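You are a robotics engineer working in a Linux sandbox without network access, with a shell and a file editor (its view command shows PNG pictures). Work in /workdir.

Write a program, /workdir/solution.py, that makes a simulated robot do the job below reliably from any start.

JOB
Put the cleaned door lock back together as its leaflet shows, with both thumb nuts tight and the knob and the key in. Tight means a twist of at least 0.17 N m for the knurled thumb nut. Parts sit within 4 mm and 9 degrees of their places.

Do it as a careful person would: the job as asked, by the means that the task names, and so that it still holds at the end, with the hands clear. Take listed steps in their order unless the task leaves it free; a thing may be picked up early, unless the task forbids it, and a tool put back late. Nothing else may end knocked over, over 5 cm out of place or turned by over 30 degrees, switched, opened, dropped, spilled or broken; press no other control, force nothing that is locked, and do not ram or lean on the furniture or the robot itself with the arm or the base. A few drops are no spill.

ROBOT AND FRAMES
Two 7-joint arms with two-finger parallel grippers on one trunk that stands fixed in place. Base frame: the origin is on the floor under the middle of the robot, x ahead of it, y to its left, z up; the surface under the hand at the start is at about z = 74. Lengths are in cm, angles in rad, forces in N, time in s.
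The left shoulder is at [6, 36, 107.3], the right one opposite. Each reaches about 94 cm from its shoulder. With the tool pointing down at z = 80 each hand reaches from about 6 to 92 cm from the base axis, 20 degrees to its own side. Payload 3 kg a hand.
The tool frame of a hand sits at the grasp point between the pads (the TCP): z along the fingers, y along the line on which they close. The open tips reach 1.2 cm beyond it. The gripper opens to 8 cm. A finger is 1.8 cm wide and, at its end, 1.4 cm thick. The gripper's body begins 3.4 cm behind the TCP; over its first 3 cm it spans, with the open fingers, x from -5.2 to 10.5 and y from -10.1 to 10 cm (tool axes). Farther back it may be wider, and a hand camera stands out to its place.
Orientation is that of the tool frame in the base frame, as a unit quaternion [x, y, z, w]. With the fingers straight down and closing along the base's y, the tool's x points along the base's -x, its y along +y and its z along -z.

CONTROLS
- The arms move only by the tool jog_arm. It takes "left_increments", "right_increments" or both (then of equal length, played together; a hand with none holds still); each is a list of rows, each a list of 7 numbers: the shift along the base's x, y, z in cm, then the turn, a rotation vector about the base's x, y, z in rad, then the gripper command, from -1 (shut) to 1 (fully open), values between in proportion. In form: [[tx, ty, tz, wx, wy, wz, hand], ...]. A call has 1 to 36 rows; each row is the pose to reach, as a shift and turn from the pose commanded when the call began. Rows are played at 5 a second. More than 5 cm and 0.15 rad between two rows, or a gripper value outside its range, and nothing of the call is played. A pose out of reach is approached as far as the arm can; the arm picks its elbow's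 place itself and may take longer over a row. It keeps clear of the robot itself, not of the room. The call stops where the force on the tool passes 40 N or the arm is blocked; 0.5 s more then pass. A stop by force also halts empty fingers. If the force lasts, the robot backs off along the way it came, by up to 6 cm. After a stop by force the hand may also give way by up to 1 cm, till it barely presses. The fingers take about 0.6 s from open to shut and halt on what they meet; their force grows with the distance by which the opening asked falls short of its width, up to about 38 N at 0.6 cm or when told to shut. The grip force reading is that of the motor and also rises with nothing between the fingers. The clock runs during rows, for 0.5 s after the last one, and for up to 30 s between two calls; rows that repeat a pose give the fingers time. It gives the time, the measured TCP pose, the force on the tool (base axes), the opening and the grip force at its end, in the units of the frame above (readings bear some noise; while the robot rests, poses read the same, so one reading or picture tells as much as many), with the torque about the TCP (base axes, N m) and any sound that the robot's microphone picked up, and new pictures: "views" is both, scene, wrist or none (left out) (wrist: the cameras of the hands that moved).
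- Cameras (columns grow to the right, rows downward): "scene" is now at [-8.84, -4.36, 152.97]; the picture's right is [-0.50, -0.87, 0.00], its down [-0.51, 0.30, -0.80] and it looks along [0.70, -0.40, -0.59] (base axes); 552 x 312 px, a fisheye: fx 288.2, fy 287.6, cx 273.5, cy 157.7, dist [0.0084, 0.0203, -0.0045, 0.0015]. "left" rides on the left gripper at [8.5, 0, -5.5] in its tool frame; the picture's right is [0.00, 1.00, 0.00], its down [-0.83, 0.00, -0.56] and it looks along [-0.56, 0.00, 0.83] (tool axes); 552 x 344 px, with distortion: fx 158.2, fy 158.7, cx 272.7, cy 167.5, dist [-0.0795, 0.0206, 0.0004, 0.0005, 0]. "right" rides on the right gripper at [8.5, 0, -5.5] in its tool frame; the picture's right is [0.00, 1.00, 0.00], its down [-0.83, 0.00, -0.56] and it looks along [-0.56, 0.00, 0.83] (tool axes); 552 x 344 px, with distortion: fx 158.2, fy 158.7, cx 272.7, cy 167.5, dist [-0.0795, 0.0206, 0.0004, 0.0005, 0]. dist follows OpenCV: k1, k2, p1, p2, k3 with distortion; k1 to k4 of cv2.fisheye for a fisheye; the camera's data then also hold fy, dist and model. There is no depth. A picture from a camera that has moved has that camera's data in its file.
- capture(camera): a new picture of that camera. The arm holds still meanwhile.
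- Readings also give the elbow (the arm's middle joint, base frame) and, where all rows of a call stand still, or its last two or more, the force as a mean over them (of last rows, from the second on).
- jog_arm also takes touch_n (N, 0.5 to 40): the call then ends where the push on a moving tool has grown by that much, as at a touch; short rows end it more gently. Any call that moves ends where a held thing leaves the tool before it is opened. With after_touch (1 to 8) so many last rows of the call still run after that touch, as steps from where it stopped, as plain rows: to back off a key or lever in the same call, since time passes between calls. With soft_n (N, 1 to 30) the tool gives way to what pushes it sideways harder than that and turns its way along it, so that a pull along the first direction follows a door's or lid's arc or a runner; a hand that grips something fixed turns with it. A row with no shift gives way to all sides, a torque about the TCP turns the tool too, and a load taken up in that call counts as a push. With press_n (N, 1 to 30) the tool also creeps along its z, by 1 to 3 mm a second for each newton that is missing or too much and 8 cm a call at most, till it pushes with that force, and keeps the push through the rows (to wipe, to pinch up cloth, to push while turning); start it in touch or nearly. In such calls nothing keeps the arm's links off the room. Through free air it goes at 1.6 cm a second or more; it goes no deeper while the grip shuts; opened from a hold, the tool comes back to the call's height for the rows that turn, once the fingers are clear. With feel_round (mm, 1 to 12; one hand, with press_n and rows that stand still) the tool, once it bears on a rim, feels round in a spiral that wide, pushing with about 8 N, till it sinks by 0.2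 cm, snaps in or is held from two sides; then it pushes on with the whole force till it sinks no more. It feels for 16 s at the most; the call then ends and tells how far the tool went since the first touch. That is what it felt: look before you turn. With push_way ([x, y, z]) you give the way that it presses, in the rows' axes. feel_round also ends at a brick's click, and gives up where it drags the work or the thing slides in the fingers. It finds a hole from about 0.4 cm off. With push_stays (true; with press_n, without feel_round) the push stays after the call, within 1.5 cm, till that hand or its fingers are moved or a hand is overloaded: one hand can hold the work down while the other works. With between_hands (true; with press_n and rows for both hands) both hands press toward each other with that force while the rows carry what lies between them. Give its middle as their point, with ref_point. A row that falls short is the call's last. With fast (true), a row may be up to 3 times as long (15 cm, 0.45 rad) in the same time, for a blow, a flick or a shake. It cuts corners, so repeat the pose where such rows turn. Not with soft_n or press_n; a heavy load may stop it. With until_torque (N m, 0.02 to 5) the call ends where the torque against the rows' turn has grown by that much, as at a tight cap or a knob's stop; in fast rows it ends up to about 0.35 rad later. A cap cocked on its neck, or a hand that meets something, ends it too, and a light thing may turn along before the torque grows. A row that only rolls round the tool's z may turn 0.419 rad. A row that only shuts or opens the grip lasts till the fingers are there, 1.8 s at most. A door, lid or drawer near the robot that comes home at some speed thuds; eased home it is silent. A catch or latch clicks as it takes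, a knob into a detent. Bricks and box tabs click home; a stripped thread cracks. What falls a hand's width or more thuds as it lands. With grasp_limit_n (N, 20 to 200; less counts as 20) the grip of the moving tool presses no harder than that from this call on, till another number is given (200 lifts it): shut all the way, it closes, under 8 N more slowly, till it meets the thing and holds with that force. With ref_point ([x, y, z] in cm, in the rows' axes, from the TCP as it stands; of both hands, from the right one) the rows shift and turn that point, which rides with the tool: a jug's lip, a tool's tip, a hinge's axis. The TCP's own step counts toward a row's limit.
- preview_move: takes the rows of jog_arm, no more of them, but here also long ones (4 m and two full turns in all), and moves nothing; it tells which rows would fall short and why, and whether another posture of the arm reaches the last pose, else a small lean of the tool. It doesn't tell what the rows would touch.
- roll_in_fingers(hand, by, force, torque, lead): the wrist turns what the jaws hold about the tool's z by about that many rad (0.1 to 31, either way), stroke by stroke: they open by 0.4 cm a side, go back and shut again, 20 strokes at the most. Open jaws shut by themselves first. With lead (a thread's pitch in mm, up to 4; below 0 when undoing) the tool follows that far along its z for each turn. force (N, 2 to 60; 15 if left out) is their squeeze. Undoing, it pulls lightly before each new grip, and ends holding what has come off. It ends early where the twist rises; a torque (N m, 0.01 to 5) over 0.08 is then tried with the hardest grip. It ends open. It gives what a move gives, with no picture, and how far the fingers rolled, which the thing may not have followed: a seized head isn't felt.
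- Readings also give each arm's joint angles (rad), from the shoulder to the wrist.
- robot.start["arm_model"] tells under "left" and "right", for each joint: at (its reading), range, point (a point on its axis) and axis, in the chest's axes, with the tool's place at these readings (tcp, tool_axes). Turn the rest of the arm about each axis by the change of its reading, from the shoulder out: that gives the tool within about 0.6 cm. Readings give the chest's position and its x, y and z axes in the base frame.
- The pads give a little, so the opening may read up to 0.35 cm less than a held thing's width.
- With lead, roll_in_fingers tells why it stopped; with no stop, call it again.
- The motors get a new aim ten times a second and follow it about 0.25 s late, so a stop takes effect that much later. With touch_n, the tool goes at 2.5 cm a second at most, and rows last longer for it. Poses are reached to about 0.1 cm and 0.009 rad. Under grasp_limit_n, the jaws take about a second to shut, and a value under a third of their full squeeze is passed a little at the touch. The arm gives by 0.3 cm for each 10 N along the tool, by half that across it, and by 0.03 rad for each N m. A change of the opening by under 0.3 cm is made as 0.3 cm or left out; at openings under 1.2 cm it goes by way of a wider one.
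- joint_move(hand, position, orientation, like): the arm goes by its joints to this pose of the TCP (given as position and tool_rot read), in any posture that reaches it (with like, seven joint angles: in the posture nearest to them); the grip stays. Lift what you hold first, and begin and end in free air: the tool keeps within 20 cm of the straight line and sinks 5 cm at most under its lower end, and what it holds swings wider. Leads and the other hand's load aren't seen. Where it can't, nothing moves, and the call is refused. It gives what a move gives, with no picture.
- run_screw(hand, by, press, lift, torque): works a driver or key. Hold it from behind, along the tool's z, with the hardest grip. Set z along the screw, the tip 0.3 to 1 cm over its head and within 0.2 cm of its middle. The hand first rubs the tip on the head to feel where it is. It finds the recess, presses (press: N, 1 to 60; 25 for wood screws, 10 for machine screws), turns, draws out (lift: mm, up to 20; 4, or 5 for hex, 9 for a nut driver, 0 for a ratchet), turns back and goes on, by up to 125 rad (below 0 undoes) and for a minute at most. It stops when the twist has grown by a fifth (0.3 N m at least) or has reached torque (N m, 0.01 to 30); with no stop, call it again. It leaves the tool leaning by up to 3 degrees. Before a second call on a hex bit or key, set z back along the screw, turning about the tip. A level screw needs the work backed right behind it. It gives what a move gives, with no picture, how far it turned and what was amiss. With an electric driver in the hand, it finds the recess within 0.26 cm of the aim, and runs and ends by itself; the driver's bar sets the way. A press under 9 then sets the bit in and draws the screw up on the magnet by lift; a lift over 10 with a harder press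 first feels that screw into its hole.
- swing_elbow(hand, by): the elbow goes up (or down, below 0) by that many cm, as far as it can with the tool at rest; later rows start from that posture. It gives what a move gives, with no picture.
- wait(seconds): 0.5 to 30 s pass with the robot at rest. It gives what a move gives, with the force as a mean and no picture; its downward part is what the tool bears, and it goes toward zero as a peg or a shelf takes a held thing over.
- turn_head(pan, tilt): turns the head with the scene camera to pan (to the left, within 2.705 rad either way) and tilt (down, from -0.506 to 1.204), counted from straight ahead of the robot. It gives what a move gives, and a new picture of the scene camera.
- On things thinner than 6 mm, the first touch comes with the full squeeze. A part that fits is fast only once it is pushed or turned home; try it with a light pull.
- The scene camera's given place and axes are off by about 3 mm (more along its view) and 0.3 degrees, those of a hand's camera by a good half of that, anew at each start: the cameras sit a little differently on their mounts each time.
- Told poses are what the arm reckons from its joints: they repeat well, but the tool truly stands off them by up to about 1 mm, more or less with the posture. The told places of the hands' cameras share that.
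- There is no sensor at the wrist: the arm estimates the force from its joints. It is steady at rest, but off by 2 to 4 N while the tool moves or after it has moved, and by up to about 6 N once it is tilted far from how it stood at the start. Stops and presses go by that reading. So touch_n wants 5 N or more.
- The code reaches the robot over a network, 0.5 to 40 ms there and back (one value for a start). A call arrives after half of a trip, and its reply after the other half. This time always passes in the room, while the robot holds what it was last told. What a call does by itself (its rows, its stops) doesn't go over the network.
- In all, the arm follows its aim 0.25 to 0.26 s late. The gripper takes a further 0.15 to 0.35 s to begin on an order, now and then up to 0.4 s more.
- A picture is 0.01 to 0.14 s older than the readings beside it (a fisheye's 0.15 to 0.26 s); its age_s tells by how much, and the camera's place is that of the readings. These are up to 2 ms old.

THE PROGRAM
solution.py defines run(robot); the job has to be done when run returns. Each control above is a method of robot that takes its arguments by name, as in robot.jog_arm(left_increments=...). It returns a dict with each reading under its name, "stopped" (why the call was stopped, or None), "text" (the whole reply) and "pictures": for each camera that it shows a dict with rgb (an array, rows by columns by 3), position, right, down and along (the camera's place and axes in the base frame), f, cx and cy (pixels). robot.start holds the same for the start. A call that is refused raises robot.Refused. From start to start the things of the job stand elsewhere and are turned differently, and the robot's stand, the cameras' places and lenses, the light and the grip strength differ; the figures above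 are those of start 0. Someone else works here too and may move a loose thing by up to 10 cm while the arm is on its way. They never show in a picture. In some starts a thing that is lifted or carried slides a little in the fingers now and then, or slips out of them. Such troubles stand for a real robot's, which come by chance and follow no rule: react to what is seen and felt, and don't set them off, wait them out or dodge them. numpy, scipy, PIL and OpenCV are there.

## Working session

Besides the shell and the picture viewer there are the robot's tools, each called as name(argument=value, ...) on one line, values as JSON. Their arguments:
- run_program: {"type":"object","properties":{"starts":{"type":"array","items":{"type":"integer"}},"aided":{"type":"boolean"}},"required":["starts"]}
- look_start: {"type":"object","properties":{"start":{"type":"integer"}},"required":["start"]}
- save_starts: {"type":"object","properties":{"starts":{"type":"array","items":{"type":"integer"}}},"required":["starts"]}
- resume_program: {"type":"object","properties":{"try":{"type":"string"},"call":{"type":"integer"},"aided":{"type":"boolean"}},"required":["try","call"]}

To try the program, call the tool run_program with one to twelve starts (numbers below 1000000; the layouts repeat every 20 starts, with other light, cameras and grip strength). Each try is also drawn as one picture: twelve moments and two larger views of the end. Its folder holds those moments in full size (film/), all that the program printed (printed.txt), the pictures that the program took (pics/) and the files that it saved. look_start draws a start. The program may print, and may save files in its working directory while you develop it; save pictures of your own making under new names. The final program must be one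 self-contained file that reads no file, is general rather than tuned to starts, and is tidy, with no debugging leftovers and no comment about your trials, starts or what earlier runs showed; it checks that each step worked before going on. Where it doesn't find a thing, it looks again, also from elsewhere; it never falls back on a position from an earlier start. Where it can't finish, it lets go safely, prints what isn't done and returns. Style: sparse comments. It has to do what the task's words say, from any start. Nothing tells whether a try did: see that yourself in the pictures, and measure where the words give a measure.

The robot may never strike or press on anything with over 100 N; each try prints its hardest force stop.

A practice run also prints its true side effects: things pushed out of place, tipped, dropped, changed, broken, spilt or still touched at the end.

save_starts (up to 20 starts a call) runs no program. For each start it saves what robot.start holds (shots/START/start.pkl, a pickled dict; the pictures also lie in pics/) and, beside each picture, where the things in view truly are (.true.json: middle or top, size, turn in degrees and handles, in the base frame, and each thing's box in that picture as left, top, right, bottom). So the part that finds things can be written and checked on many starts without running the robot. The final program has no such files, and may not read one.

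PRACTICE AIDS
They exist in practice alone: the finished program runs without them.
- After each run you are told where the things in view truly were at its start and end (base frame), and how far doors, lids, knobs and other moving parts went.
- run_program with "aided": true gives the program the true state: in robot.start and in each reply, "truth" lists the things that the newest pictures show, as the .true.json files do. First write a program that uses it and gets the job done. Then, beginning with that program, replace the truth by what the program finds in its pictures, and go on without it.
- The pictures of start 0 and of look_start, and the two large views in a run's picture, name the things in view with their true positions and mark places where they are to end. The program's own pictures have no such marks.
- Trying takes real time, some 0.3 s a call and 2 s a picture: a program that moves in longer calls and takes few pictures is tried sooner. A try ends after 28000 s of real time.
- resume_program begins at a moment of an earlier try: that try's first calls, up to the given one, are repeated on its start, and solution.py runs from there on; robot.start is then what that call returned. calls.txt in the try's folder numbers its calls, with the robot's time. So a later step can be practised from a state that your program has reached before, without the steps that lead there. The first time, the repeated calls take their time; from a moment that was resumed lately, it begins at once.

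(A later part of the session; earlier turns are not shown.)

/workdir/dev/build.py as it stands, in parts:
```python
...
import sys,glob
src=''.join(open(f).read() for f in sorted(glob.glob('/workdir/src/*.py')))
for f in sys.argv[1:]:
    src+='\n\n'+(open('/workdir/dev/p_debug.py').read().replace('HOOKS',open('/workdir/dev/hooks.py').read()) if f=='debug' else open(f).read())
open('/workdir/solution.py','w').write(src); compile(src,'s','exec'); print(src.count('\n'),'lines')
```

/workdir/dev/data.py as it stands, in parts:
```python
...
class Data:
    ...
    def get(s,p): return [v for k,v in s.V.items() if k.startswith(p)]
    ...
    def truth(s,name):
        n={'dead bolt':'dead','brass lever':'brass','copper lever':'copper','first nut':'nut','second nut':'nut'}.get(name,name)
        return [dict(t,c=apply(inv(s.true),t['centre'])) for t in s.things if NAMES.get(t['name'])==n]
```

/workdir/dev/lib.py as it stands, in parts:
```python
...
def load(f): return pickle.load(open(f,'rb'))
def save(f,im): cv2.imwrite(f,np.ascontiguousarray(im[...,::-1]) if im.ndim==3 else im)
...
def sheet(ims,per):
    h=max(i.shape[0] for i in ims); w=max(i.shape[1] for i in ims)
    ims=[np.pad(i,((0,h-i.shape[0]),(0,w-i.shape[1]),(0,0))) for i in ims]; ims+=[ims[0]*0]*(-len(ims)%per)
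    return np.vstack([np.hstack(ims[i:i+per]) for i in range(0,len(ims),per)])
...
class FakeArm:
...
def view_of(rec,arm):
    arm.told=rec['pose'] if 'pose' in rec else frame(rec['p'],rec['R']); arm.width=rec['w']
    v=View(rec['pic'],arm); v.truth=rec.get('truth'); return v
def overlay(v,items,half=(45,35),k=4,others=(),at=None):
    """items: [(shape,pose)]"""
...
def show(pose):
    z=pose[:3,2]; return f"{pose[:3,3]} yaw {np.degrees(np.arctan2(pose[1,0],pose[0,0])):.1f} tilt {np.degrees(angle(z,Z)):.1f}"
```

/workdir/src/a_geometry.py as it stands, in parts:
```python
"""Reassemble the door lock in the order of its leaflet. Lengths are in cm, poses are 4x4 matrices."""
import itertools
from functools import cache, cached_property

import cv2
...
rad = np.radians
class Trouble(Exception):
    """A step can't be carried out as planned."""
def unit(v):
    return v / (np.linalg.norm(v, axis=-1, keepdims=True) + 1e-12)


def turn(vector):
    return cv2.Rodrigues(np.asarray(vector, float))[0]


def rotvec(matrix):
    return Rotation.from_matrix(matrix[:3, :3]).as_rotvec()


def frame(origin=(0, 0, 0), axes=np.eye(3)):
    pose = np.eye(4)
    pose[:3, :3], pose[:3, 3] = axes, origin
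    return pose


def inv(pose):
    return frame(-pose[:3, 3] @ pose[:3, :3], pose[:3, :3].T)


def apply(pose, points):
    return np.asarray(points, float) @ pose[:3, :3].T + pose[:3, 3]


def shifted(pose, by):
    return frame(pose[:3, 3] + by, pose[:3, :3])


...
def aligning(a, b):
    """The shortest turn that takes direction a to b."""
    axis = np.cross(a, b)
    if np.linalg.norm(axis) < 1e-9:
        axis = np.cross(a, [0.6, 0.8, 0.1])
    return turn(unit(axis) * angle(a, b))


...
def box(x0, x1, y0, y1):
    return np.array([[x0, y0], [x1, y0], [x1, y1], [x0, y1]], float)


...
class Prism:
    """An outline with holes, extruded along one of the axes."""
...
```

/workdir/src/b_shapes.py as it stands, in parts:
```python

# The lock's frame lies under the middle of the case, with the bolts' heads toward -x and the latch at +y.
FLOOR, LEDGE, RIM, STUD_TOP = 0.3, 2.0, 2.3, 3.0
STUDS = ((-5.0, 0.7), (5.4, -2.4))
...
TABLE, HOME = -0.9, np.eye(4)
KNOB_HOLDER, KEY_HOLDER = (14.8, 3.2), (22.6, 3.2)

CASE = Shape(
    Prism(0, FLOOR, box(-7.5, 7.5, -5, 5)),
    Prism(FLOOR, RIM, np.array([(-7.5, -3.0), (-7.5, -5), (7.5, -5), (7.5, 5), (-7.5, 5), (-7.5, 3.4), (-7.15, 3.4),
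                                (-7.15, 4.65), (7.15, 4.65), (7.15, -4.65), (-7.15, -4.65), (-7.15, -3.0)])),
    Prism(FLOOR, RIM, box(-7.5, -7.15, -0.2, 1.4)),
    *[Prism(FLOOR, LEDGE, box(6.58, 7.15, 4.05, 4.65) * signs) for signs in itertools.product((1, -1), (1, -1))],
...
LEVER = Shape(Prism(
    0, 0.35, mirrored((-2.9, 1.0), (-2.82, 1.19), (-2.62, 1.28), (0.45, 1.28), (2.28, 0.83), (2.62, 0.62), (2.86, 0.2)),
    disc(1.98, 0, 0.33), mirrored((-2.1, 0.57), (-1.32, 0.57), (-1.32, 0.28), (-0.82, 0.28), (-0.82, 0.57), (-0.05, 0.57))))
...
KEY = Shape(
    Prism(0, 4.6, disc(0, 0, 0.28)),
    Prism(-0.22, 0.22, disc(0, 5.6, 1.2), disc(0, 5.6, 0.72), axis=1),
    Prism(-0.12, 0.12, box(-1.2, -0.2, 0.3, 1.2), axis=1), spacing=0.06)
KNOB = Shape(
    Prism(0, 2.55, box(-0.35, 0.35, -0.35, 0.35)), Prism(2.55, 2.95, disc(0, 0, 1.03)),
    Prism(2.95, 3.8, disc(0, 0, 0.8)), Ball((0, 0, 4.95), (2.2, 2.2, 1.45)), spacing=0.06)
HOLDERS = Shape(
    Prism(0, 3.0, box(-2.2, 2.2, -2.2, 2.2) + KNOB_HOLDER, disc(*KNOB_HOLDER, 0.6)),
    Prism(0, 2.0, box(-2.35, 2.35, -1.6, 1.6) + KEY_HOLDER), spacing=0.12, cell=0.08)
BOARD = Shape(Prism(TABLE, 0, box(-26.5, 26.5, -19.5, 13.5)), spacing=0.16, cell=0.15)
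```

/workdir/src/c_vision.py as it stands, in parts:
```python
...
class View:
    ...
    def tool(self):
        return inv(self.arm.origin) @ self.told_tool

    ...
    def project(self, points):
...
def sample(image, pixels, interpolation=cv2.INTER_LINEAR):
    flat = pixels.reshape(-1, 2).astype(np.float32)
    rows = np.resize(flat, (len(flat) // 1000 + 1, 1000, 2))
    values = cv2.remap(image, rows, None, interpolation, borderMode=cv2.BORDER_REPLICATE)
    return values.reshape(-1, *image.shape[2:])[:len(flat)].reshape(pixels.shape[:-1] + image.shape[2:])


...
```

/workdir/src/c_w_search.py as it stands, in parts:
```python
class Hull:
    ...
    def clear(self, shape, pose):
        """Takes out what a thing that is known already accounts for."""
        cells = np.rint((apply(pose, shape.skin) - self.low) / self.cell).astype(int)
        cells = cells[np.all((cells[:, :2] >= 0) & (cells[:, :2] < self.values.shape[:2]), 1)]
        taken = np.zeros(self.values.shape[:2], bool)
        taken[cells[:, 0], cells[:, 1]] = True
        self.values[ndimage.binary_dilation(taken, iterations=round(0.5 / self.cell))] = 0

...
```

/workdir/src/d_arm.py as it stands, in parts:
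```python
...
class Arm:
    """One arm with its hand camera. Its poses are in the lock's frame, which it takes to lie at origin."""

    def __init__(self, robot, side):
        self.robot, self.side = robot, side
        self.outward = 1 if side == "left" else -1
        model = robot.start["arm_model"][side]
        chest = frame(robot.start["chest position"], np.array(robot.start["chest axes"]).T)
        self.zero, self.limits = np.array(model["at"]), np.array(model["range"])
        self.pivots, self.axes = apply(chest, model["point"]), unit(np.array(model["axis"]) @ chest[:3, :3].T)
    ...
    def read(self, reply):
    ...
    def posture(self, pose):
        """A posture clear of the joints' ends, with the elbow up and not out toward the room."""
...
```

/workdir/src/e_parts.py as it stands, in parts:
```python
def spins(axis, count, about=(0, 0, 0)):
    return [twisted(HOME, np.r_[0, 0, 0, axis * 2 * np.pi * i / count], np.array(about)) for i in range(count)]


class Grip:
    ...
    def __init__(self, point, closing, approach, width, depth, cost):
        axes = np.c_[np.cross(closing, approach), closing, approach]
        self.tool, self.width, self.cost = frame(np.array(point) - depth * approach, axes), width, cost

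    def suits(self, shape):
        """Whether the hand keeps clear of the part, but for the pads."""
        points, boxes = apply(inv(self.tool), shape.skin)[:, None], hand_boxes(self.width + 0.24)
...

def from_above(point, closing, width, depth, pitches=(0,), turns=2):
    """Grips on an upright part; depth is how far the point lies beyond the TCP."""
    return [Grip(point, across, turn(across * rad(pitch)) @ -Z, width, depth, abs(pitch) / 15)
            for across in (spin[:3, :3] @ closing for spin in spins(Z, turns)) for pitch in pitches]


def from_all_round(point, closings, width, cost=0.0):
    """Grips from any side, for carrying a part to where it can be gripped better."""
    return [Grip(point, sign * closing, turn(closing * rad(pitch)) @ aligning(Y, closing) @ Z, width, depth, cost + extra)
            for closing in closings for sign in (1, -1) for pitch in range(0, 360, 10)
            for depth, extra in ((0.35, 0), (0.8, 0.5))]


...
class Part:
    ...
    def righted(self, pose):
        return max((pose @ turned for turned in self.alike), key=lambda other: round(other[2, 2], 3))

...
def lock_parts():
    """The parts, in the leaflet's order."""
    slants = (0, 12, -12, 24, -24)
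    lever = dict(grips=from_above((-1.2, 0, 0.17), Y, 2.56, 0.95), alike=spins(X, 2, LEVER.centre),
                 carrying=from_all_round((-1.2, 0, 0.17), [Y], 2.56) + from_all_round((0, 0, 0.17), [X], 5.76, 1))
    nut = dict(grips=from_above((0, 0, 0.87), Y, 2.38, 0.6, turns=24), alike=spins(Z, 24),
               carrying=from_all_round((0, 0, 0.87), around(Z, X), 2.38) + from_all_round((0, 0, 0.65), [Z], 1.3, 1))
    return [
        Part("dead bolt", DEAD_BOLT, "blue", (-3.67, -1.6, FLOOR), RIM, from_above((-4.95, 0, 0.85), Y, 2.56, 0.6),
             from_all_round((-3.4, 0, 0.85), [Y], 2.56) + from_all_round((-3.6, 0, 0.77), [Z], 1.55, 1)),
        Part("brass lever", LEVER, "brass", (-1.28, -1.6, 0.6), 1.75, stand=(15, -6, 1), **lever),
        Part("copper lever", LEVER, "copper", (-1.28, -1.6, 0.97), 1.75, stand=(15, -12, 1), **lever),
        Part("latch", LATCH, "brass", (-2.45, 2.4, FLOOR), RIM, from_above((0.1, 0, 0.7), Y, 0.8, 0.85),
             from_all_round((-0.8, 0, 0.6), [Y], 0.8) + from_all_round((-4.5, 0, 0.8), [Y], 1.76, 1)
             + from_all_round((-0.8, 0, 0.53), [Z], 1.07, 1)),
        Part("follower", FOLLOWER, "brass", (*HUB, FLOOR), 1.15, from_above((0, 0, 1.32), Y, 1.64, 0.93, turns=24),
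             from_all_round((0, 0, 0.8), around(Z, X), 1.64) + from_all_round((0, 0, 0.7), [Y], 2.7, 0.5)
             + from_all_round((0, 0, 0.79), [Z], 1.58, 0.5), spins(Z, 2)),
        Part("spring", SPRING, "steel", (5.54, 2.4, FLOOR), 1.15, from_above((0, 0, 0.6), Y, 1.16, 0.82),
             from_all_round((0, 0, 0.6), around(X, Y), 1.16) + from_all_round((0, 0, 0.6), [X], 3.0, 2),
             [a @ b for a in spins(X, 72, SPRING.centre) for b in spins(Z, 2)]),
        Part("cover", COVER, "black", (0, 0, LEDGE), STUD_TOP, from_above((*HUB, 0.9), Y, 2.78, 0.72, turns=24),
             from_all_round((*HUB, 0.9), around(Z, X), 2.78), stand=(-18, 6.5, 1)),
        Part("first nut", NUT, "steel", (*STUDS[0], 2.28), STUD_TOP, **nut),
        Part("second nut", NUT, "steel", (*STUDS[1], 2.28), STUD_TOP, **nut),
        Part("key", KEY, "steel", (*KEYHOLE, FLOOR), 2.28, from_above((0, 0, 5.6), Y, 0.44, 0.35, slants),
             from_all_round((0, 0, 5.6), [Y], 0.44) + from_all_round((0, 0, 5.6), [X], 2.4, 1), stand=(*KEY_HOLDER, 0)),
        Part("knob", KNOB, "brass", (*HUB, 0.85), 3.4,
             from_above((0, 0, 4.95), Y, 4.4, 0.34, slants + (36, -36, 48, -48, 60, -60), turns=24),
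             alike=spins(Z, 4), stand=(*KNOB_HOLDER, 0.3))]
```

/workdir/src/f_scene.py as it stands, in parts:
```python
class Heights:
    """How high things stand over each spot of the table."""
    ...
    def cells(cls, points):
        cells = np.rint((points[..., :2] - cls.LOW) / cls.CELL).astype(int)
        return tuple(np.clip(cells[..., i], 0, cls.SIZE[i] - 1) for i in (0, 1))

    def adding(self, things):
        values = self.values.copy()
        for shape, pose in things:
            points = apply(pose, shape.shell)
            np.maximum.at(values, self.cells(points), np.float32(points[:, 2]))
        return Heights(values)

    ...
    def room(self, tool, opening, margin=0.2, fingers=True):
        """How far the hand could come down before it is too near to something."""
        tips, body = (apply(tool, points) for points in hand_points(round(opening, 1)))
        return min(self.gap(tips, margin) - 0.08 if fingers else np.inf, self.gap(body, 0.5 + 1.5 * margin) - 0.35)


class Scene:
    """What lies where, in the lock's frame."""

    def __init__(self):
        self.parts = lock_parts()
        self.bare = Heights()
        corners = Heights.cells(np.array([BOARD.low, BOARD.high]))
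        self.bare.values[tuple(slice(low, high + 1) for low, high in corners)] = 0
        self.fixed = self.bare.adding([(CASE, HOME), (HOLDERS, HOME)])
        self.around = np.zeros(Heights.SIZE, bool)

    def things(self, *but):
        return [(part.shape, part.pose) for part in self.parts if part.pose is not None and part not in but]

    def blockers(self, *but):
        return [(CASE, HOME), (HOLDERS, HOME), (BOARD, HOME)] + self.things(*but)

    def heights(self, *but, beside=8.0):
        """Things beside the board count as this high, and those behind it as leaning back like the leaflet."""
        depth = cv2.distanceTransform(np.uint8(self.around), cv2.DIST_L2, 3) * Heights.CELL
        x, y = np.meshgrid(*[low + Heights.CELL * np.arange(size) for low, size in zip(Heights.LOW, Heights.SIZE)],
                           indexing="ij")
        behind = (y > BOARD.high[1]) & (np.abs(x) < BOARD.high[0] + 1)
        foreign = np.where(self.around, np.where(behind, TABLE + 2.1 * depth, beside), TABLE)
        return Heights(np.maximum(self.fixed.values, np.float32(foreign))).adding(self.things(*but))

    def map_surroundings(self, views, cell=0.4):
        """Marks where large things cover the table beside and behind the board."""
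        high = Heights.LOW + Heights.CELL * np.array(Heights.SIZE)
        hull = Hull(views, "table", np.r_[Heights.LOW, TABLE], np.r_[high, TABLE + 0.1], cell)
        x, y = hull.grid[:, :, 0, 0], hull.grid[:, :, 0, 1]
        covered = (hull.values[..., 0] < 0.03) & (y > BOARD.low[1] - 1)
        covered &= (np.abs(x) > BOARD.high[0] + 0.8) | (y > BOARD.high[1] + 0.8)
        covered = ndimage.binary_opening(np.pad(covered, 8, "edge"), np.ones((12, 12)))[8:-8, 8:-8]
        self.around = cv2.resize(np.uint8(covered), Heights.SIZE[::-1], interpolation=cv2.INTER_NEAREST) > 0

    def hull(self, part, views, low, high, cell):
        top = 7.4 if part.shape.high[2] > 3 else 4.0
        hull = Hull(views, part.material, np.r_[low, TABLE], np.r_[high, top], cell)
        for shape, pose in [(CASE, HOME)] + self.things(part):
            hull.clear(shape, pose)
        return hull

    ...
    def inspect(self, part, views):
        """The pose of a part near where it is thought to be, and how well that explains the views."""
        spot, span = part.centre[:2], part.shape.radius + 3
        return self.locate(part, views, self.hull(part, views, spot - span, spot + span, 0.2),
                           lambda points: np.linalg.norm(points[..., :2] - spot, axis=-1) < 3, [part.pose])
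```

```bash
cd /workdir && cut -c1-330 runs/011_start22/log.txt | grep -v "^\[.*plan TROUBLE" | awk '!/inspect/ || !seen[$5$6]++'
```

```text
[22 44s]    ! jog_arm stopped in row 12 (right hand): TOUCH
[22 44s] calibrate right origin [47.87 -6.51 74.89] yaw -90.0 tilt 0.0 mount [ 0.2  -0.07  0.18] [-0.3 -0.1 -0.1] (7s)
[41 71s] survey dead :1.07@[-21.  -5.] brass:1.17@[15. -6.] coppe:1.12@[ 15. -12.] latch:1.10@[ -3. -13.] follo:1.06@[ 11. -18.] sprin:0.73@[-1. 19.] cover:1.04@[-18.   7.] first:1.00@[22. 11.] secon:0.68@[-11.  -3.] key:0.78@[23.  3.] knob:1.00@[-4.  9.] (29s)
[47 107s] inspect v16 dead bolt merit 1.08 [-21.29  -5.46   0.  ] yaw -93.5 tilt 0.0 true-est [-0.02  0.19  0.03] yaw -93 tilt 0 
[71 140s] inspect v25 brass lever merit 1.18 [15.01 -6.03  0.98] yaw 0.2 tilt 0.0 true-est [-0.01  0.15  0.05] yaw 0 tilt 0 
[95 168s] inspect v34 copper lever merit 1.22 [ 15.01 -12.04   0.99] yaw 0.1 tilt 0.0 true-est [-0.01  0.16  0.04] yaw 0 tilt 0 
[119 198s] inspect v43 latch merit 1.11 [ -3.45 -13.21   0.  ] yaw 66.8 tilt 0.0 true-est [0.03 0.15 0.03] yaw 67 tilt 0 
[143 231s] inspect v52 follower merit 1.11 [ 11.37 -17.94  -0.02] yaw 126.8 tilt 0.0 true-est [0.   0.16 0.04] yaw 126 tilt 0 
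[143 231s] plan follower tool [ 11.37 -17.94   2.23] yaw -53.2 tilt 180.0 open 3.4 
[148 240s] pick moved [-0.01 -0.    0.  ] [-0.   0.  -0.1] w 1.59/1.64 F 21.7 hold-plan [0.02 0.   0.01] [-0.1 -0.   0. ] 
[152 248s] check_hold v56 sup 0.86 lock [-0.02 -0.02  0.  ] [-0.  -0.  -0.1] slid [ 0.01 -0.09  0.  ] [-0.  -0.6  0. ] off [-0.08 -0.08  2.34] [-0.  -0.6  0.4] true-est [ 0.09  0.14 -0.02] yaw 0 tilt 0 
[157 252s] check_hold v57 sup 0.85 lock [0.01 0.04 0.  ] [-0. -0. -0.] slid [ 0.02 -0.    0.  ] [-0.  -0.5  0. ] off [ 0.03 -0.05  1.14] [-0.2 -0.5  0. ] true-est [ 0.17  0.07 -0.12] yaw 0 tilt 1 
[162 256s] check_hold v58 sup 0.86 lock [ 0.01 -0.04  0.  ] [-0.   0.  -0.1] slid [-0.04 -0.01 -0.  ] [-0.  -0.3  0. ] off [-0.02  0.05  1.1 ] [ 0.1 -0.4  0.1] true-est [ 0.11  0.12 -0.08] yaw 0 tilt 1 
[163 257s]    ! jog_arm stopped in row 4 (right hand): TOUCH
[163 257s] lower short 1.09 F [ 0.7 -1.4  1.3] 
[170 265s] verify v59 sup 0.1960957915132487 off [-0.06  0.17  1.2 ] [-1.4  0.8 -0.6] true-est [-0.27  0.27 -0.88] yaw 24 tilt 75 
[178 281s] inspect v61 spring merit 0.66 [ 1.72 19.18 -0.97] yaw 3.6 tilt 0.0 true-est [ 21.31 -35.67   0.98] yaw -86 tilt 0 
[206 331s] inspect v70 cover merit 1.03 [-18.03   6.52   0.97] yaw 0.2 tilt 0.0 true-est [-0.    0.1   0.04] yaw 0 tilt 0 
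[206 331s] plan cover tool [-15.83   8.93   2.59] yaw -164.8 tilt 180.0 open 4.6 
[212 347s] pick moved [-0.01 -0.01  0.  ] [-0.  -0.  -0.1] w 2.70/2.78 F 21.4 hold-plan [0.05 0.   0.  ] [ 0.  -0.2  0.4] 
[215 352s] check_hold v74 sup 0.65 lock [-0.02  0.07  0.  ] [0.  0.  0.6] slid [ 0.07 -0.06 -0.01] [ 0.1 -0.3  0.2] off [ 0.07 -0.21  2.54] [-0.3 -0.3 -0.7] true-est [0.05 0.1  0.07] yaw 0 tilt 0 
[220 355s] check_hold v75 sup 0.60 lock [0.01 0.01 0.  ] [ 0.   0.  -0.1] slid [-0.   -0.   -0.01] [ 0.1 -0.2 -0. ] off [0.01 0.01 1.26] [ 0.3 -0.6 -0. ] true-est [0.1  0.07 0.05] yaw 0 tilt 0 
[225 359s] check_hold v76 sup 0.67 lock [-0.    0.02 -0.  ] [ 0.   0.  -0.1] slid [-0.02 -0.02  0.  ] [-0.  -0.   0.1] off [ 0.09 -0.04  1.32] [-0. -0.  0.] true-est [ 0.02  0.1  -0.01] yaw 0 tilt 0 
[226 362s]    ! jog_arm stopped in row 10 (right hand): TOUCH
[226 362s] lower short 0.44 F [ 2.2  0.4 -2.6] 
[233 369s] verify v77 sup 0.6626345292071742 off [-0.02  0.08  0.56] [-0.   0.2  0.3] true-est [ 0.13  0.08 -0.25] yaw 1 tilt 3 
[239 378s] inspect v79 first nut merit 1.09 [21.55 10.71 -0.06] yaw 12.6 tilt 0.0 true-est [0.   0.16 0.02] yaw -60 tilt 0 
[239 378s] plan first nut tool [21.55 10.71  1.41] yaw -122.4 tilt 180.0 open 4.2 
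[244 388s] pick moved [ 0.01  0.06 -0.  ] [-0.  0.  0.] w 2.32/2.38 F 22.5 hold-plan [ 0.06 -0.   -0.05] [ 0.3 -0.1  0.3] 
[247 392s] check_hold v83 sup 0.37 lock [0.12 0.05 0.  ] [-0.   0.   0.4] slid [-0.06 -0.09 -0.  ] [-0.  -0.2 -0. ] off [ 0.05 -0.1   2.15] [ 0.1 -0.3 -0.1] true-est [0.05 0.07 0.13] yaw -118 tilt 1 
[252 396s] check_hold v84 sup 0.57 lock [-0.02  0.01  0.  ] [-0.  0.  0.] slid [-0.04  0.   -0.  ] [-0.  -0.7 -0. ] off [ 0.02 -0.07  1.03] [-0.  -1.1  0.4] true-est [0.01 0.13 0.05] yaw -117 tilt 2 
[257 400s] check_hold v85 sup 0.62 lock [0.01 0.   0.  ] [-0.   0.   0.2] slid [-0.05 -0.01 -0.  ] [-0.  -0.6 -0. ] off [ 0.01 -0.03  1.03] [ 0.1 -0.5 -0.1] true-est [-0.09  0.11  0.05] yaw -117 tilt 2 
[258 402s]    ! jog_arm stopped in row 5 (right hand): TOUCH
[258 402s] lower short 0.62 F [ 1.5 -0.2  0.2] 
[259 461s]    ! roll_in_fingers fingers rolled: 15.882 strokes: 6
[260 528s]    ! roll_in_fingers fingers rolled: 14.416 strokes: 7 stopped: the twist at the wrist rose to the torque asked for
[267 535s] verify v86 sup 0.6676932905219074 off [0.53 0.27 0.13] [ 2.6 -1.9 -2.1] true-est [0.01 0.13 0.05] yaw -60 tilt 0 
[273 542s] inspect v88 second nut merit 1.04 [-10.86  -3.3   -0.05] yaw -9.1 tilt 2.2 true-est [0.02 0.15 0.01] yaw 7 tilt 0 
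[273 542s] plan second nut tool [-10.88  -3.25   1.42] yaw -174.1 tilt 177.8 open 4.2 
[278 553s] pick moved [ 0.02  0.02 -0.  ] [ 0.  0. -0.] w 2.32/2.38 F 22.3 hold-plan [0.03 0.   0.02] [0.2 0.1 0.2] 
[281 556s] check_hold v92 sup 0.58 lock [ 0.01 -0.04 -0.  ] [-0.  -0.  -0.8] slid [-0.04 -0.05 -0.  ] [-0.  -0.6 -0. ] off [0.07 0.04 2.17] [ 0.3 -0.8  0.9] true-est [0.02 0.09 0.11] yaw 1 tilt 1 
[286 560s] check_hold v93 sup 0.55 lock [ 0.03 -0.03 -0.  ] [-0.  -0.  -0.6] slid [-0.05 -0.02 -0.  ] [-0.  -0.5 -0. ] off [-0.05  0.1   1.01] [ 0.  -0.2  0.7] true-est [0.02 0.1  0.07] yaw 1 tilt 2 
[291 564s] check_hold v94 sup 0.56 lock [ 0.03 -0.01  0.  ] [ 0. -0. -1.] slid [ 0.04 -0.05  0.  ] [-0.  -0.4 -0. ] off [0.07 0.08 1.08] [ 0.1 -0.2  0.6] true-est [0.01 0.12 0.1 ] yaw 0 tilt 2 
[292 565s]    ! jog_arm stopped in row 4 (right hand): TOUCH
[292 565s] lower short 0.66 F [1.5 0.4 0.1] 
[293 625s]    ! roll_in_fingers fingers rolled: 16.057 strokes: 6
[294 652s]    ! roll_in_fingers fingers rolled: 3.142 strokes: 2 stopped: the grip shut on nothing
[295 654s]    ! roll_in_fingers fingers rolled: 0.0 strokes: 0 stopped: the jaws are shut, and hold nothing
[302 662s] verify v95 sup 0.24280146884215356 off [0.36 0.1  1.11] [-2.4 -0.5  3.3] true-est [ 0.31  1.09 -0.93] yaw -39 tilt 1 
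[308 669s] inspect v97 key merit 0.70 [22.34  3.7   0.01] yaw 1.0 tilt 0.0 true-est [-0.    0.12  0.  ] yaw 0 tilt 0 
[308 669s] plan key tool [22.34  3.7   5.96] yaw 1.0 tilt 180.0 open 2.2 
[313 678s] pick moved [-0.01 -0.01  0.  ] [0.  0.  0.1] w 0.49/0.44 F 22.0 hold-plan [0.08 0.   0.03] [-0.2 -0.1 -0.2] 
[316 683s] check_hold v101 sup 0.44 lock [-0.  -0.1  0. ] [ 0.   0.  -1.4] slid [0.01 0.17 0.  ] [-0.2  0.   0. ] off [-0.02 -0.12  3.46] [-0.1  0.2  1.3] true-est [0.01 0.21 0.05] yaw -2 tilt 0 
[319 685s] check_hold v102 sup 0.44 lock [-0.02 -0.05  0.  ] [ 0.   0.  -0.5] slid [-0.01  0.   -0.  ] [-0.2 -0.2 -0. ] off [0.03 0.08 2.3 ] [-0.1  0.2  0.7] true-est [0.01 0.15 0.01] yaw -3 tilt 0 
[324 688s] check_hold v103 sup 0.52 lock [-0.02 -0.07  0.  ] [ 0.   0.  -0.5] slid [-0.02  0.06 -0.  ] [-0.1 -0.3  0. ] off [-0.02  0.05  2.28] [0.1 0.6 0.5] true-est [-0.01  0.24  0.03] yaw -4 tilt 1 
[325 690s]    ! jog_arm stopped in row 3 (right hand): TOUCH
[325 690s] lower short 2.14 F [ 1.2  0.7 -0.2] 
[332 698s] verify v104 sup 0.05658526722726418 off [-0.02 -0.15  2.12] [-2.8  0.5 -1. ] true-est [ 3.92 -6.19 -5.01] yaw -113 tilt 81 
[338 705s] inspect v106 knob merit 0.84 [-4.46  8.65  0.13] yaw -174.3 tilt 0.0 true-est [-0.06  0.16 -0.12] yaw -90 tilt 0 
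[338 705s] plan knob tool [-4.46  8.65  5.42] yaw 20.7 tilt 180.0 open 6.2 
[343 716s] pick moved [-0.04 -0.01 -0.  ] [ 0. -0. -0.] w 4.18/4.4 F 22.2 hold-plan [-0.05  0.   -0.03] [ 0.2  0.  -0.3] 
[344 717s]    ! jog_arm stopped in row 2 (right hand): the held thing left the tool
[344 717s] lower TROUBLE the right arm was stopped on its way: stopped in row 2 (right hand): the held thing left the tool; the commanded pose is now the measured one
[363 744s] END
```

```bash
cd /workdir && cat > dev/rec.py <<'EOF'
import sys,time; sys.path.insert(0,'dev')
from lib import *
class Rec:
    def __init__(s,name):
        s.dir=sorted(glob.glob(f'runs/*{name}*'))[-1]; s.d=load(s.dir+'/rec.pkl'); s.r=s.d['views']
    def arm(s,i):
        a=FakeArm(s.r[i]['side']); a.origin,a.mount=s.r[i]['origin'],s.r[i]['mount']; return a
    def view(s,i,arm=None):
        r=s.r[i]; pic=dict(r['pic']); pic['rgb']=cv2.imdecode(pic['rgb'],1)
        v=view_of(dict(r,pic=pic),arm or s.arm(i)); v.rec=r; return v
    def views(s,ii,at=None):
        a=s.arm(ii[-1] if at is None else at); return [s.view(i,a) for i in ii]
    def scene(s,i):
        S=Scene()
        for p,(pose,f) in zip(S.parts,s.r[i]['parts']): p.pose,p.fitted=pose,f
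        if 'lock' in s.r[i]: S.lock=s.r[i]['lock']
        S.around=np.unpackbits(s.d['around'])[:np.prod(Heights.SIZE)].reshape(Heights.SIZE)>0
        return S
    def find(s,tag): return [i for i,r in enumerate(s.r) if tag in r['tag']]
def part(S,n): return [p for p in S.parts if p.name.startswith(n)][0]
def robot_stub(n=0):
    class R: start=load(f'shots/{n}/start.pkl'); Refused=Exception
    return R
def bright(im): return (255*(im/255.)**.75).astype(np.uint8)
EOF
cat > dev/v5.py <<'EOF'
from rec import *
R=Rec('011'); ims=[]
for i in (58,76,85,103,109,87):
    v=R.view(i); S=R.scene(i); r=v.rec
    items=[(CASE,HOME)]
    if r['held']: items=[(part(S,r['held']).shape,v.tool@r['in_hand'])]+items
    if i==109: items=[(KNOB,part(S,'knob').pose)]
    ims.append(overlay(v,items,half=(75,55),k=3,at=apply(v.tool,[0,0,1.5]) if i!=87 else np.array([-3,0,2])))
save('tmp/o.png',sheet(ims,3))
EOF
python dev/v5.py
```

```text
(no output)
```

View /workdir/tmp/o.png

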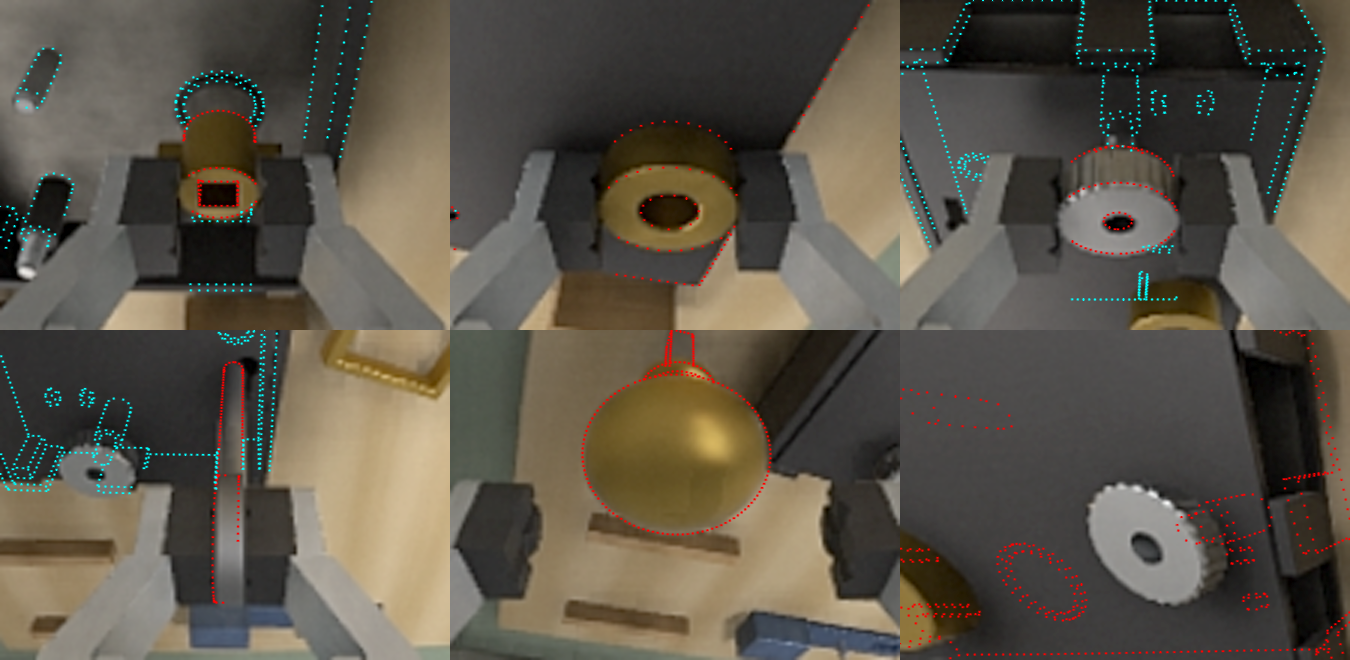

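```bash
cd /workdir && cat > dev/v6.py <<'EOF'
from rec import *
R=Rec('011'); ims=[]
def rect(v,x0,x1,y0,y1,z,k=30):
    g=np.stack(np.meshgrid(np.arange(x0,x1,1/k),np.arange(y1,y0,-1/k),[z]),-1)[:,:,0]
    im=bright(sample(v.rgb,v.project(g),cv2.INTER_CUBIC)).copy()
    for x in range(x0,x1,2): cv2.putText(im,str(x),(int((x-x0)*k),12),0,.4,(255,0,0)); im[14:24,int((x-x0)*k)]=(255,0,0)
    for y in range(y0+2,y1,2): cv2.putText(im,str(y),(0,int((y1-y)*k)),0,.4,(255,0,0)); im[int((y1-y)*k),14:24]=(255,0,0)
    return im
for i in (89,90): ims.append(rect(R.view(i,R.arm(70)),-27,-9,0,13,1.0))
save('tmp/o.png',sheet(ims,2))
EOF
python dev/v6.py
```

```text
(no output)
```

View /workdir/tmp/o.png

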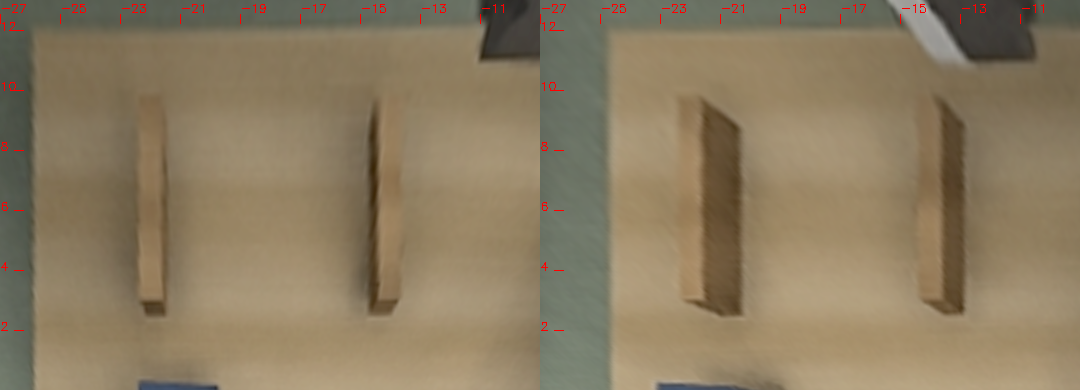

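```bash
cd /workdir && python - <<'EOF'
def sub(p,*pairs):
    p='/workdir/src/'+p; s=open(p).read()
    for a,b in zip(pairs[::2],pairs[1::2]):
        assert a in s,(p,a); s=s.replace(a,b)
    open(p,'w').write(s)
sub('b_shapes.py',
"# The lock's frame lies under the middle of the case, with the bolts' heads toward -x and the latch at +y.",
"# The lock's frame lies under the middle of the case, with the bolts' heads toward -x and the latch at +y.\n# The board's frame is the same while the case stands where it was found.",
"KNOB_HOLDER, KEY_HOLDER = (14.8, 3.2), (22.6, 3.2)","KNOB_HOLDER, KEY_HOLDER = (14.8, 3.2), (22.6, 3.2)\nBRASS_REST, COPPER_REST, COVER_REST = (15, -6), (15, -12), (-18, 6.5)",
"+ KEY_HOLDER), spacing=0.12, cell=0.08)","""+ KEY_HOLDER),
    *[Prism(0, 0.95, box(x - 0.4, x + 0.4, -3.5, 3.5) + COVER_REST) for x in (-4, 4)],
    *[Prism(0, 0.95, box(x - 0.4, x + 0.4, -0.8, 0.8) + rest) for x in (-1.6, 1.2) for rest in (BRASS_REST, COPPER_REST)],
    spacing=0.12, cell=0.08)""")
sub('d_arm.py',"Its poses are in the lock's frame","Its poses are in the board's frame")
sub('e_parts.py',
'''        self.tool, self.width, self.cost = frame(np.array(point) - depth * approach, axes), width, cost

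    def suits''','''        self.tool, self.width, self.cost = frame(np.array(point) - depth * approach, axes), width, cost

    @cache
    def suits''',
'''def from_above(point, closing, width, depth, pitches=(0,), turns=2):''','''def from_above(point, closing, width, depth, pitches=(0,), turns=2, cost=0.0):''',
"width, depth, abs(pitch) / 15)","width, depth, cost + abs(pitch) / 15)",
"grips=from_above((-1.2, 0, 0.17), Y, 2.56, 0.95), alike=spins(X, 2, LEVER.centre),\n                 carrying","grips=from_above((-1.2, 0, 0.17), Y, 2.56, 0.95) + from_above((0, 0, 0.17), X, 5.76, 0.95, cost=1),\n                 alike=spins(X, 2, LEVER.centre),\n                 carrying",
"(-3.67, -1.6, FLOOR)","(-3.65, -1.6, FLOOR)",
"stand=(15, -6, 1)","stand=(*BRASS_REST, 1)","stand=(15, -12, 1)","stand=(*COPPER_REST, 1)","stand=(-18, 6.5, 1)","stand=(*COVER_REST, 1)",
"(0, 12, -12, 24, -24)","(0, 12, -12, 24, -24, 36, -36, 48, -48, 60, -60)",
"slants + (36, -36, 48, -48, 60, -60), turns=24","slants, turns=24",
'''from_above((0, 0, 5.6), Y, 0.44, 0.35, slants),
             from_all_round((0, 0, 5.6), [Y], 0.44) + from_all_round((0, 0, 5.6), [X], 2.4, 1), stand''',
'''
             from_above((0, 0, 5.6), Y, 0.44, 0.35, slants) + from_above((0, 0, 5.6), X, 2.4, 0.6, slants, cost=2),
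             stand''',
"2.28, \n","2.28,\n")
sub('f_scene.py',
'"""What lies where, in the lock\'s frame."""','"""What lies where, in the board\'s frame. lock is the pose of the case, which stands loose."""',
'''        self.parts = lock_parts()
''','''        self.parts, self.lock = lock_parts(), HOME
''',
'''        self.fixed = self.bare.adding([(CASE, HOME), (HOLDERS, HOME)])
        self.around = np.zeros(Heights.SIZE, bool)
''','''        self.mark_surroundings(np.zeros(Heights.SIZE, bool))

    @property
    def loose(self):
        return [part for part in self.parts if not part.fitted]

    def place(self, part):
        return self.lock @ part.place
''',
'''        return [(part.shape, part.pose) for part in self.parts if part.pose is not None and part not in but]''',
'''        return [(CASE, self.lock)] + [(p.shape, p.pose) for p in self.parts if p.pose is not None and p not in but]''',
"[(CASE, HOME), (HOLDERS, HOME), (BOARD, HOME)] + self.things(*but)","self.things(*but) + [(HOLDERS, HOME), (BOARD, HOME)]",
'''    def heights(self, *but, beside=8.0):
        """Things beside the board count as this high, and those behind it as leaning back like the leaflet."""
        depth = cv2.distanceTransform(np.uint8(self.around), cv2.DIST_L2, 3) * Heights.CELL
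''','''    def heights(self, *but):
        return self.fixed.adding(self.things(*but))

    def move_lock(self, lock):
        for part in self.parts:
            if part.fitted:
                part.pose = lock @ inv(self.lock) @ part.pose
        self.lock = lock

    def mark_surroundings(self, around, beside=8.0):
        """Things beside the board count as this high, and those behind it as leaning back like the leaflet."""
        depth = cv2.distanceTransform(np.uint8(around), cv2.DIST_L2, 3) * Heights.CELL
''',
'''        foreign = np.where(self.around, np.where(behind, TABLE + 2.1 * depth, beside), TABLE)
        return Heights(np.maximum(self.fixed.values, np.float32(foreign))).adding(self.things(*but))
''','''        foreign = np.where(around, np.where(behind, TABLE + 2.1 * depth, beside), TABLE)
        self.around = around
        self.fixed = Heights(np.maximum(self.bare.values, np.float32(foreign))).adding([(HOLDERS, HOME)])
''',
"        self.around = cv2.resize(np.uint8(covered), Heights.SIZE[::-1], interpolation=cv2.INTER_NEAREST) > 0","        self.mark_surroundings(cv2.resize(np.uint8(covered), Heights.SIZE[::-1], interpolation=cv2.INTER_NEAREST) > 0)",
"in [(CASE, HOME)] + self.things(part):","in self.things(part):")
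s=open('/workdir/dev/rec.py').read()
s=s.replace("S.around=np.unpackbits(s.d['around'])[:np.prod(Heights.SIZE)].reshape(Heights.SIZE)>0","S.mark_surroundings(np.unpackbits(s.d['around'])[:np.prod(Heights.SIZE)].reshape(Heights.SIZE)>0)")
open('/workdir/dev/rec.py','w').write(s)
EOF
cat > dev/sub.py <<'EOF'
def sub(p,*pairs):
    p='/workdir/'+(p if '/' in p else 'src/'+p); s=open(p).read()
    for a,b in zip(pairs[::2],pairs[1::2]):
        assert a in s,(p,a); s=s.replace(a,b)
    open(p,'w').write(s)
EOF
cat > src/f_t_planner.py <<'EOF'


@dataclass
class Move:
    """Take the part, which lies at pose, with this arm, grip and opening, and bring it to goal (None: into the lock)."""
    part: Part
    arm: Arm
    pose: np.ndarray
    grip: Grip
    opening: float
    goal: np.ndarray = None


class Planner:
    """Chooses the next move for a part: straight in, else to where it can be gripped better, else a part in its way."""

    TIGHTNESS = ((0, 0.9, 0.5), (0.5, 0.5, 0.3), (1.5, 0.25, 0.1))

    def __init__(self, scene, right, left):
        self.scene, self.right, self.left = scene, right, left

    @staticmethod
    def reaches(arm, tool):
        return arm.posture(tool) is not None and arm.posture(shifted(tool, 6 * Z)) is not None

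    def picks(self, part, pose, grips, turns, heights, arms):
        """The ways to take a part, the best first."""
        options = []
        for grip, turned in itertools.product(grips, turns):
            lean = np.arccos(-np.clip((pose @ turned @ grip.tool)[2, 2], -1, 1))
            if lean < rad(55):
                options += [(grip.cost + 2 * lean + extra, pose @ turned, grip, *room) for extra, *room in self.TIGHTNESS]
        for _, at, grip, slack, margin in sorted(options, key=lambda option: option[0]):
            tool, opening = at @ grip.tool, float(np.clip(grip.width + 2 * slack, 1.3, 8))
            if all(heights.room(shifted(tool, -back * tool[:3, 2]), opening, margin) > 0 for back in (0, 1, 2.2)):
                arm = grip.suits(part.shape) and next((arm for arm in arms if self.reaches(arm, tool)), None)
                if arm:
                    yield Move(part, arm, at, grip, opening)

    def entries(self, part, place, heights, arm):
        """The grips with which the part can be set in at a place."""
        grips = [grip for grip in part.grips if heights.room(place @ grip.tool, grip.width + 0.5, 0.2, False) > 0
                 and self.reaches(arm, place @ grip.tool)]
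        for margin, least in ((0.3, 0), (0.1, 0), (0, -0.2)):
            roomy = [grip for grip in grips if heights.room(place @ grip.tool, max(1.5, grip.width + 0.5), margin) > least]
            if roomy and (len(part.grips) > 4 or margin == 0):
                return roomy
        return grips

    def spots(self, part, heights, away_from):
        """Free spots on the board, the most open and the nearest first."""
        def distance(blocked):
            return cv2.distanceTransform(np.uint8(~blocked), cv2.DIST_L2, 5) * Heights.CELL

        grid = np.stack(np.meshgrid(np.arange(-24, 25, 3.0), np.arange(-17, 12, 3.0), [0]), -1).reshape(-1, 3)
        free, low = (distance(blocked)[Heights.cells(grid)] for blocked in (np.abs(heights.values) > 0.1, heights.values > 4))
        merit = np.minimum(free, 5) + 0.3 * np.minimum(low, 12) - 0.03 * np.linalg.norm(grid - part.centre, axis=1)
        for point in away_from:
            merit -= np.maximum(0, 14 - np.linalg.norm((grid - point)[:, :2], axis=1))
        return [grid[i] for i in np.argsort(-merit) if free[i] > 2.2][:12]

    def set_downs(self, part, heights, away_from=()):
        """Upright poses on free spots, with the footprint clear."""
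        return [pose for spot in self.spots(part, heights, away_from) for yaw in rad(np.arange(0, 360, 30))
                for pose in [frame(spot - turn(Z * yaw) @ part.shape.centre * [1, 1, 0], turn(Z * yaw))]
                if np.abs(heights.at(apply(pose, part.shape.skin), 1.0)).max() < 0.1
                and heights.at(apply(pose, part.shape.skin)).min() > -0.1]

    @staticmethod
    def tilted(part, pose, upright, left):
        """The upright pose, with so much of the present tilt left, just touching the board."""
        pose = part.righted(pose)
        tilt = rotvec(aligning(Z, pose[:3, 2]))
        level = turn(-tilt) @ pose[:3, :3]
        axes = upright[:3, :3] @ level.T @ turn(unit(tilt) * min(left, np.linalg.norm(tilt))) @ level
        result = frame(apply(upright, part.shape.centre) - axes @ part.shape.centre, axes)
        return shifted(result, -Z * apply(result, part.shape.skin)[:, 2].min()), pose

    def staging(self, part, heights, goals, arms):
        """A move that lays the part down at one of the goals, or as near to upright as the hand can."""
        flat = Heights(np.zeros(Heights.SIZE, np.float32))
        for left in rad([0, 12, 24, 90]):
            if left > 1 and part.righted(part.pose)[2, 2] > -0.5:
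                break
            for move in self.picks(part, part.pose, [*part.grips, *part.carrying], [HOME], heights, arms):
                lays = (self.tilted(part, part.pose, goal, left) for goal in goals)
                lays = (lay @ inv(righted) @ part.pose for lay, righted in lays)
                for lay in lays:
                    tool = lay @ move.grip.tool
                    if flat.room(tool, move.opening) < 0:
                        break
                    if heights.room(tool, move.opening, 0.5) > 0 and self.reaches(move.arm, tool):
                        move.goal = lay
                        return move
        return None

    def fetching(self, part, *ignored):
        heights = self.scene.heights(part, *ignored)
        grips = self.entries(part, self.scene.place(part), heights, self.right)

        def direct(pose, turns):
            return next(self.picks(part, pose, grips, turns, heights, [self.right]), None)

        move = direct(part.pose, part.alike)
        if move or not grips:
            return move
        if part.shape.high[2] > 3:
            return self.stowing(part, heights)
        upright = [turned for turned in part.alike if turned[2, 2] > 0.999]
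        goals = [pose for pose in self.set_downs(part, heights) if direct(pose, upright)]
        return self.staging(part, heights, goals, [self.right]) or self.staging(part, heights, goals, [self.left])

    def stowing(self, part, heights):
        """A move that stands the key or the knob in its holder."""
        if np.linalg.norm(part.pose[:3, 3] - part.stand[:3, 3]) > 1:
            for arm in (self.right, self.left):
                grips = self.entries(part, part.stand, heights, arm)
                for move in self.picks(part, part.pose, grips, part.alike, heights, [arm]):
                    move.goal = part.stand
                    return move
        return None

    def clearing(self, other, part):
        heights = self.scene.heights(other)
        goals = self.set_downs(other, heights, [part.centre, self.scene.place(part)[:3, 3]])
        return (other.shape.high[2] > 3 and self.stowing(other, heights)
                or other.shape is not KEY and self.staging(other, heights, goals, [self.right, self.left]))

    def next_move(self, part):
        move = self.fetching(part)
        near = [other for other in self.scene.loose if other is not part and other.pose is not None
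                and min(np.linalg.norm(other.centre - at) for at in (part.centre, self.scene.lock[:3, 3])) < 20]
        near.sort(key=lambda other: np.linalg.norm(other.centre - part.centre) - 2 * other.shape.high[2])
        for ignored in [[other] for other in near] + [near]:
            if not move and ignored and self.fetching(part, *ignored):
                move = next(filter(None, (self.clearing(other, part) for other in ignored)), None)
        if not move:
            raise Trouble(f"there is no room to take the {part.name}")
        return move
EOF
python - <<'EOF'
import sys; sys.path.insert(0,'/workdir/dev')
from sub import sub
sub('a_geometry.py',"import itertools\n","import itertools\nfrom dataclasses import dataclass\n")
EOF
cat > dev/mkscenes.py <<'EOF'
# true-ish scenes for planner tests
from data import *
for n in map(int,sys.argv[1:]):
    D=Data(n); S=Scene(); vs=D.get('survey')+D.get('over'); S.map_surroundings(vs); used=[]
    for p in S.parts:
        t=[t for t in D.truth(p.name) if not any(np.allclose(t['c'],u) for u in used)][0]; used.append(t['c'])
        R=turn(Z*rad(t['yaw']+90)); p.pose=frame(t['c']-R@p.shape.centre,R); p.t=t
    for p in S.parts:
        if p.t.get('tilt',0)>3:
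            c=[v for k,(t,v) in D.close.items() if np.linalg.norm(np.array(t['centre'])-p.t['centre'])<.5]
            p.pose,m=S.inspect(p,c[0] if c else vs); print(n,p.name,p.t['tilt'],show(p.pose),'%.2f'%m,np.linalg.norm(p.centre-p.t['c']).round(2))
    pickle.dump(([p.pose for p in S.parts],S.around,D.A.origin),open(f'tmp/scene{n}.pkl','wb'))
EOF
(python dev/mkscenes.py 20 21 22 23 24 25 26 27 28 29 > tmp/a.txt 2>&1 &  python dev/mkscenes.py 30 31 32 33 34 36 37 38 39 > tmp/b.txt 2>&1; wait); cat tmp/a.txt tmp/b.txt
```

```text
21 latch 21 [ 6.546 13.919 -0.175] yaw 179.3 tilt 21.0 0.97 0.07
24 first nut 18 [ 27.263 -14.313  -0.693] yaw 165.8 tilt 15.0 1.02 0.11
25 follower 90 [ 27.335 -13.275  -0.081] yaw 106.9 tilt 89.5 1.08 0.17
26 follower 16 [ 7.272 14.534 -0.694] yaw -161.0 tilt 18.0 0.94 0.07
26 spring 31 [-20.664 -20.697  -0.343] yaw 122.8 tilt 21.8 0.65 0.15
27 dead bolt 23 [-28.079 -15.208  -0.447] yaw -97.2 tilt 21.5 0.91 0.08
28 knob 72 [ 3.127 13.795 -0.677] yaw -168.0 tilt 69.0 0.64 0.18
31 second nut 50 [12.82  13.521 -0.216] yaw 22.3 tilt 55.9 0.83 0.17
34 first nut 50 [ 10.638 -19.723  -0.254] yaw -2.2 tilt 51.7 0.93 0.08
36 follower 39 [-12.659 -19.861  -0.325] yaw 172.6 tilt 38.3 1.10 0.08
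36 second nut 17 [  4.452 -20.243  -0.684] yaw -21.1 tilt 18.4 1.08 0.09
37 second nut 90 [-10.91  -20.      0.285] yaw -2.9 tilt 88.9 0.85 0.09
38 dead bolt 16 [-27.252 -13.946  -0.216] yaw -78.8 tilt 15.9 0.90 0.13
38 spring 45 [  3.113 -21.352  -0.929] yaw 138.8 tilt 0.0 0.64 0.06
39 second nut 42 [11.304 13.831 -0.337] yaw -167.9 tilt 43.2 0.76 0.04
```

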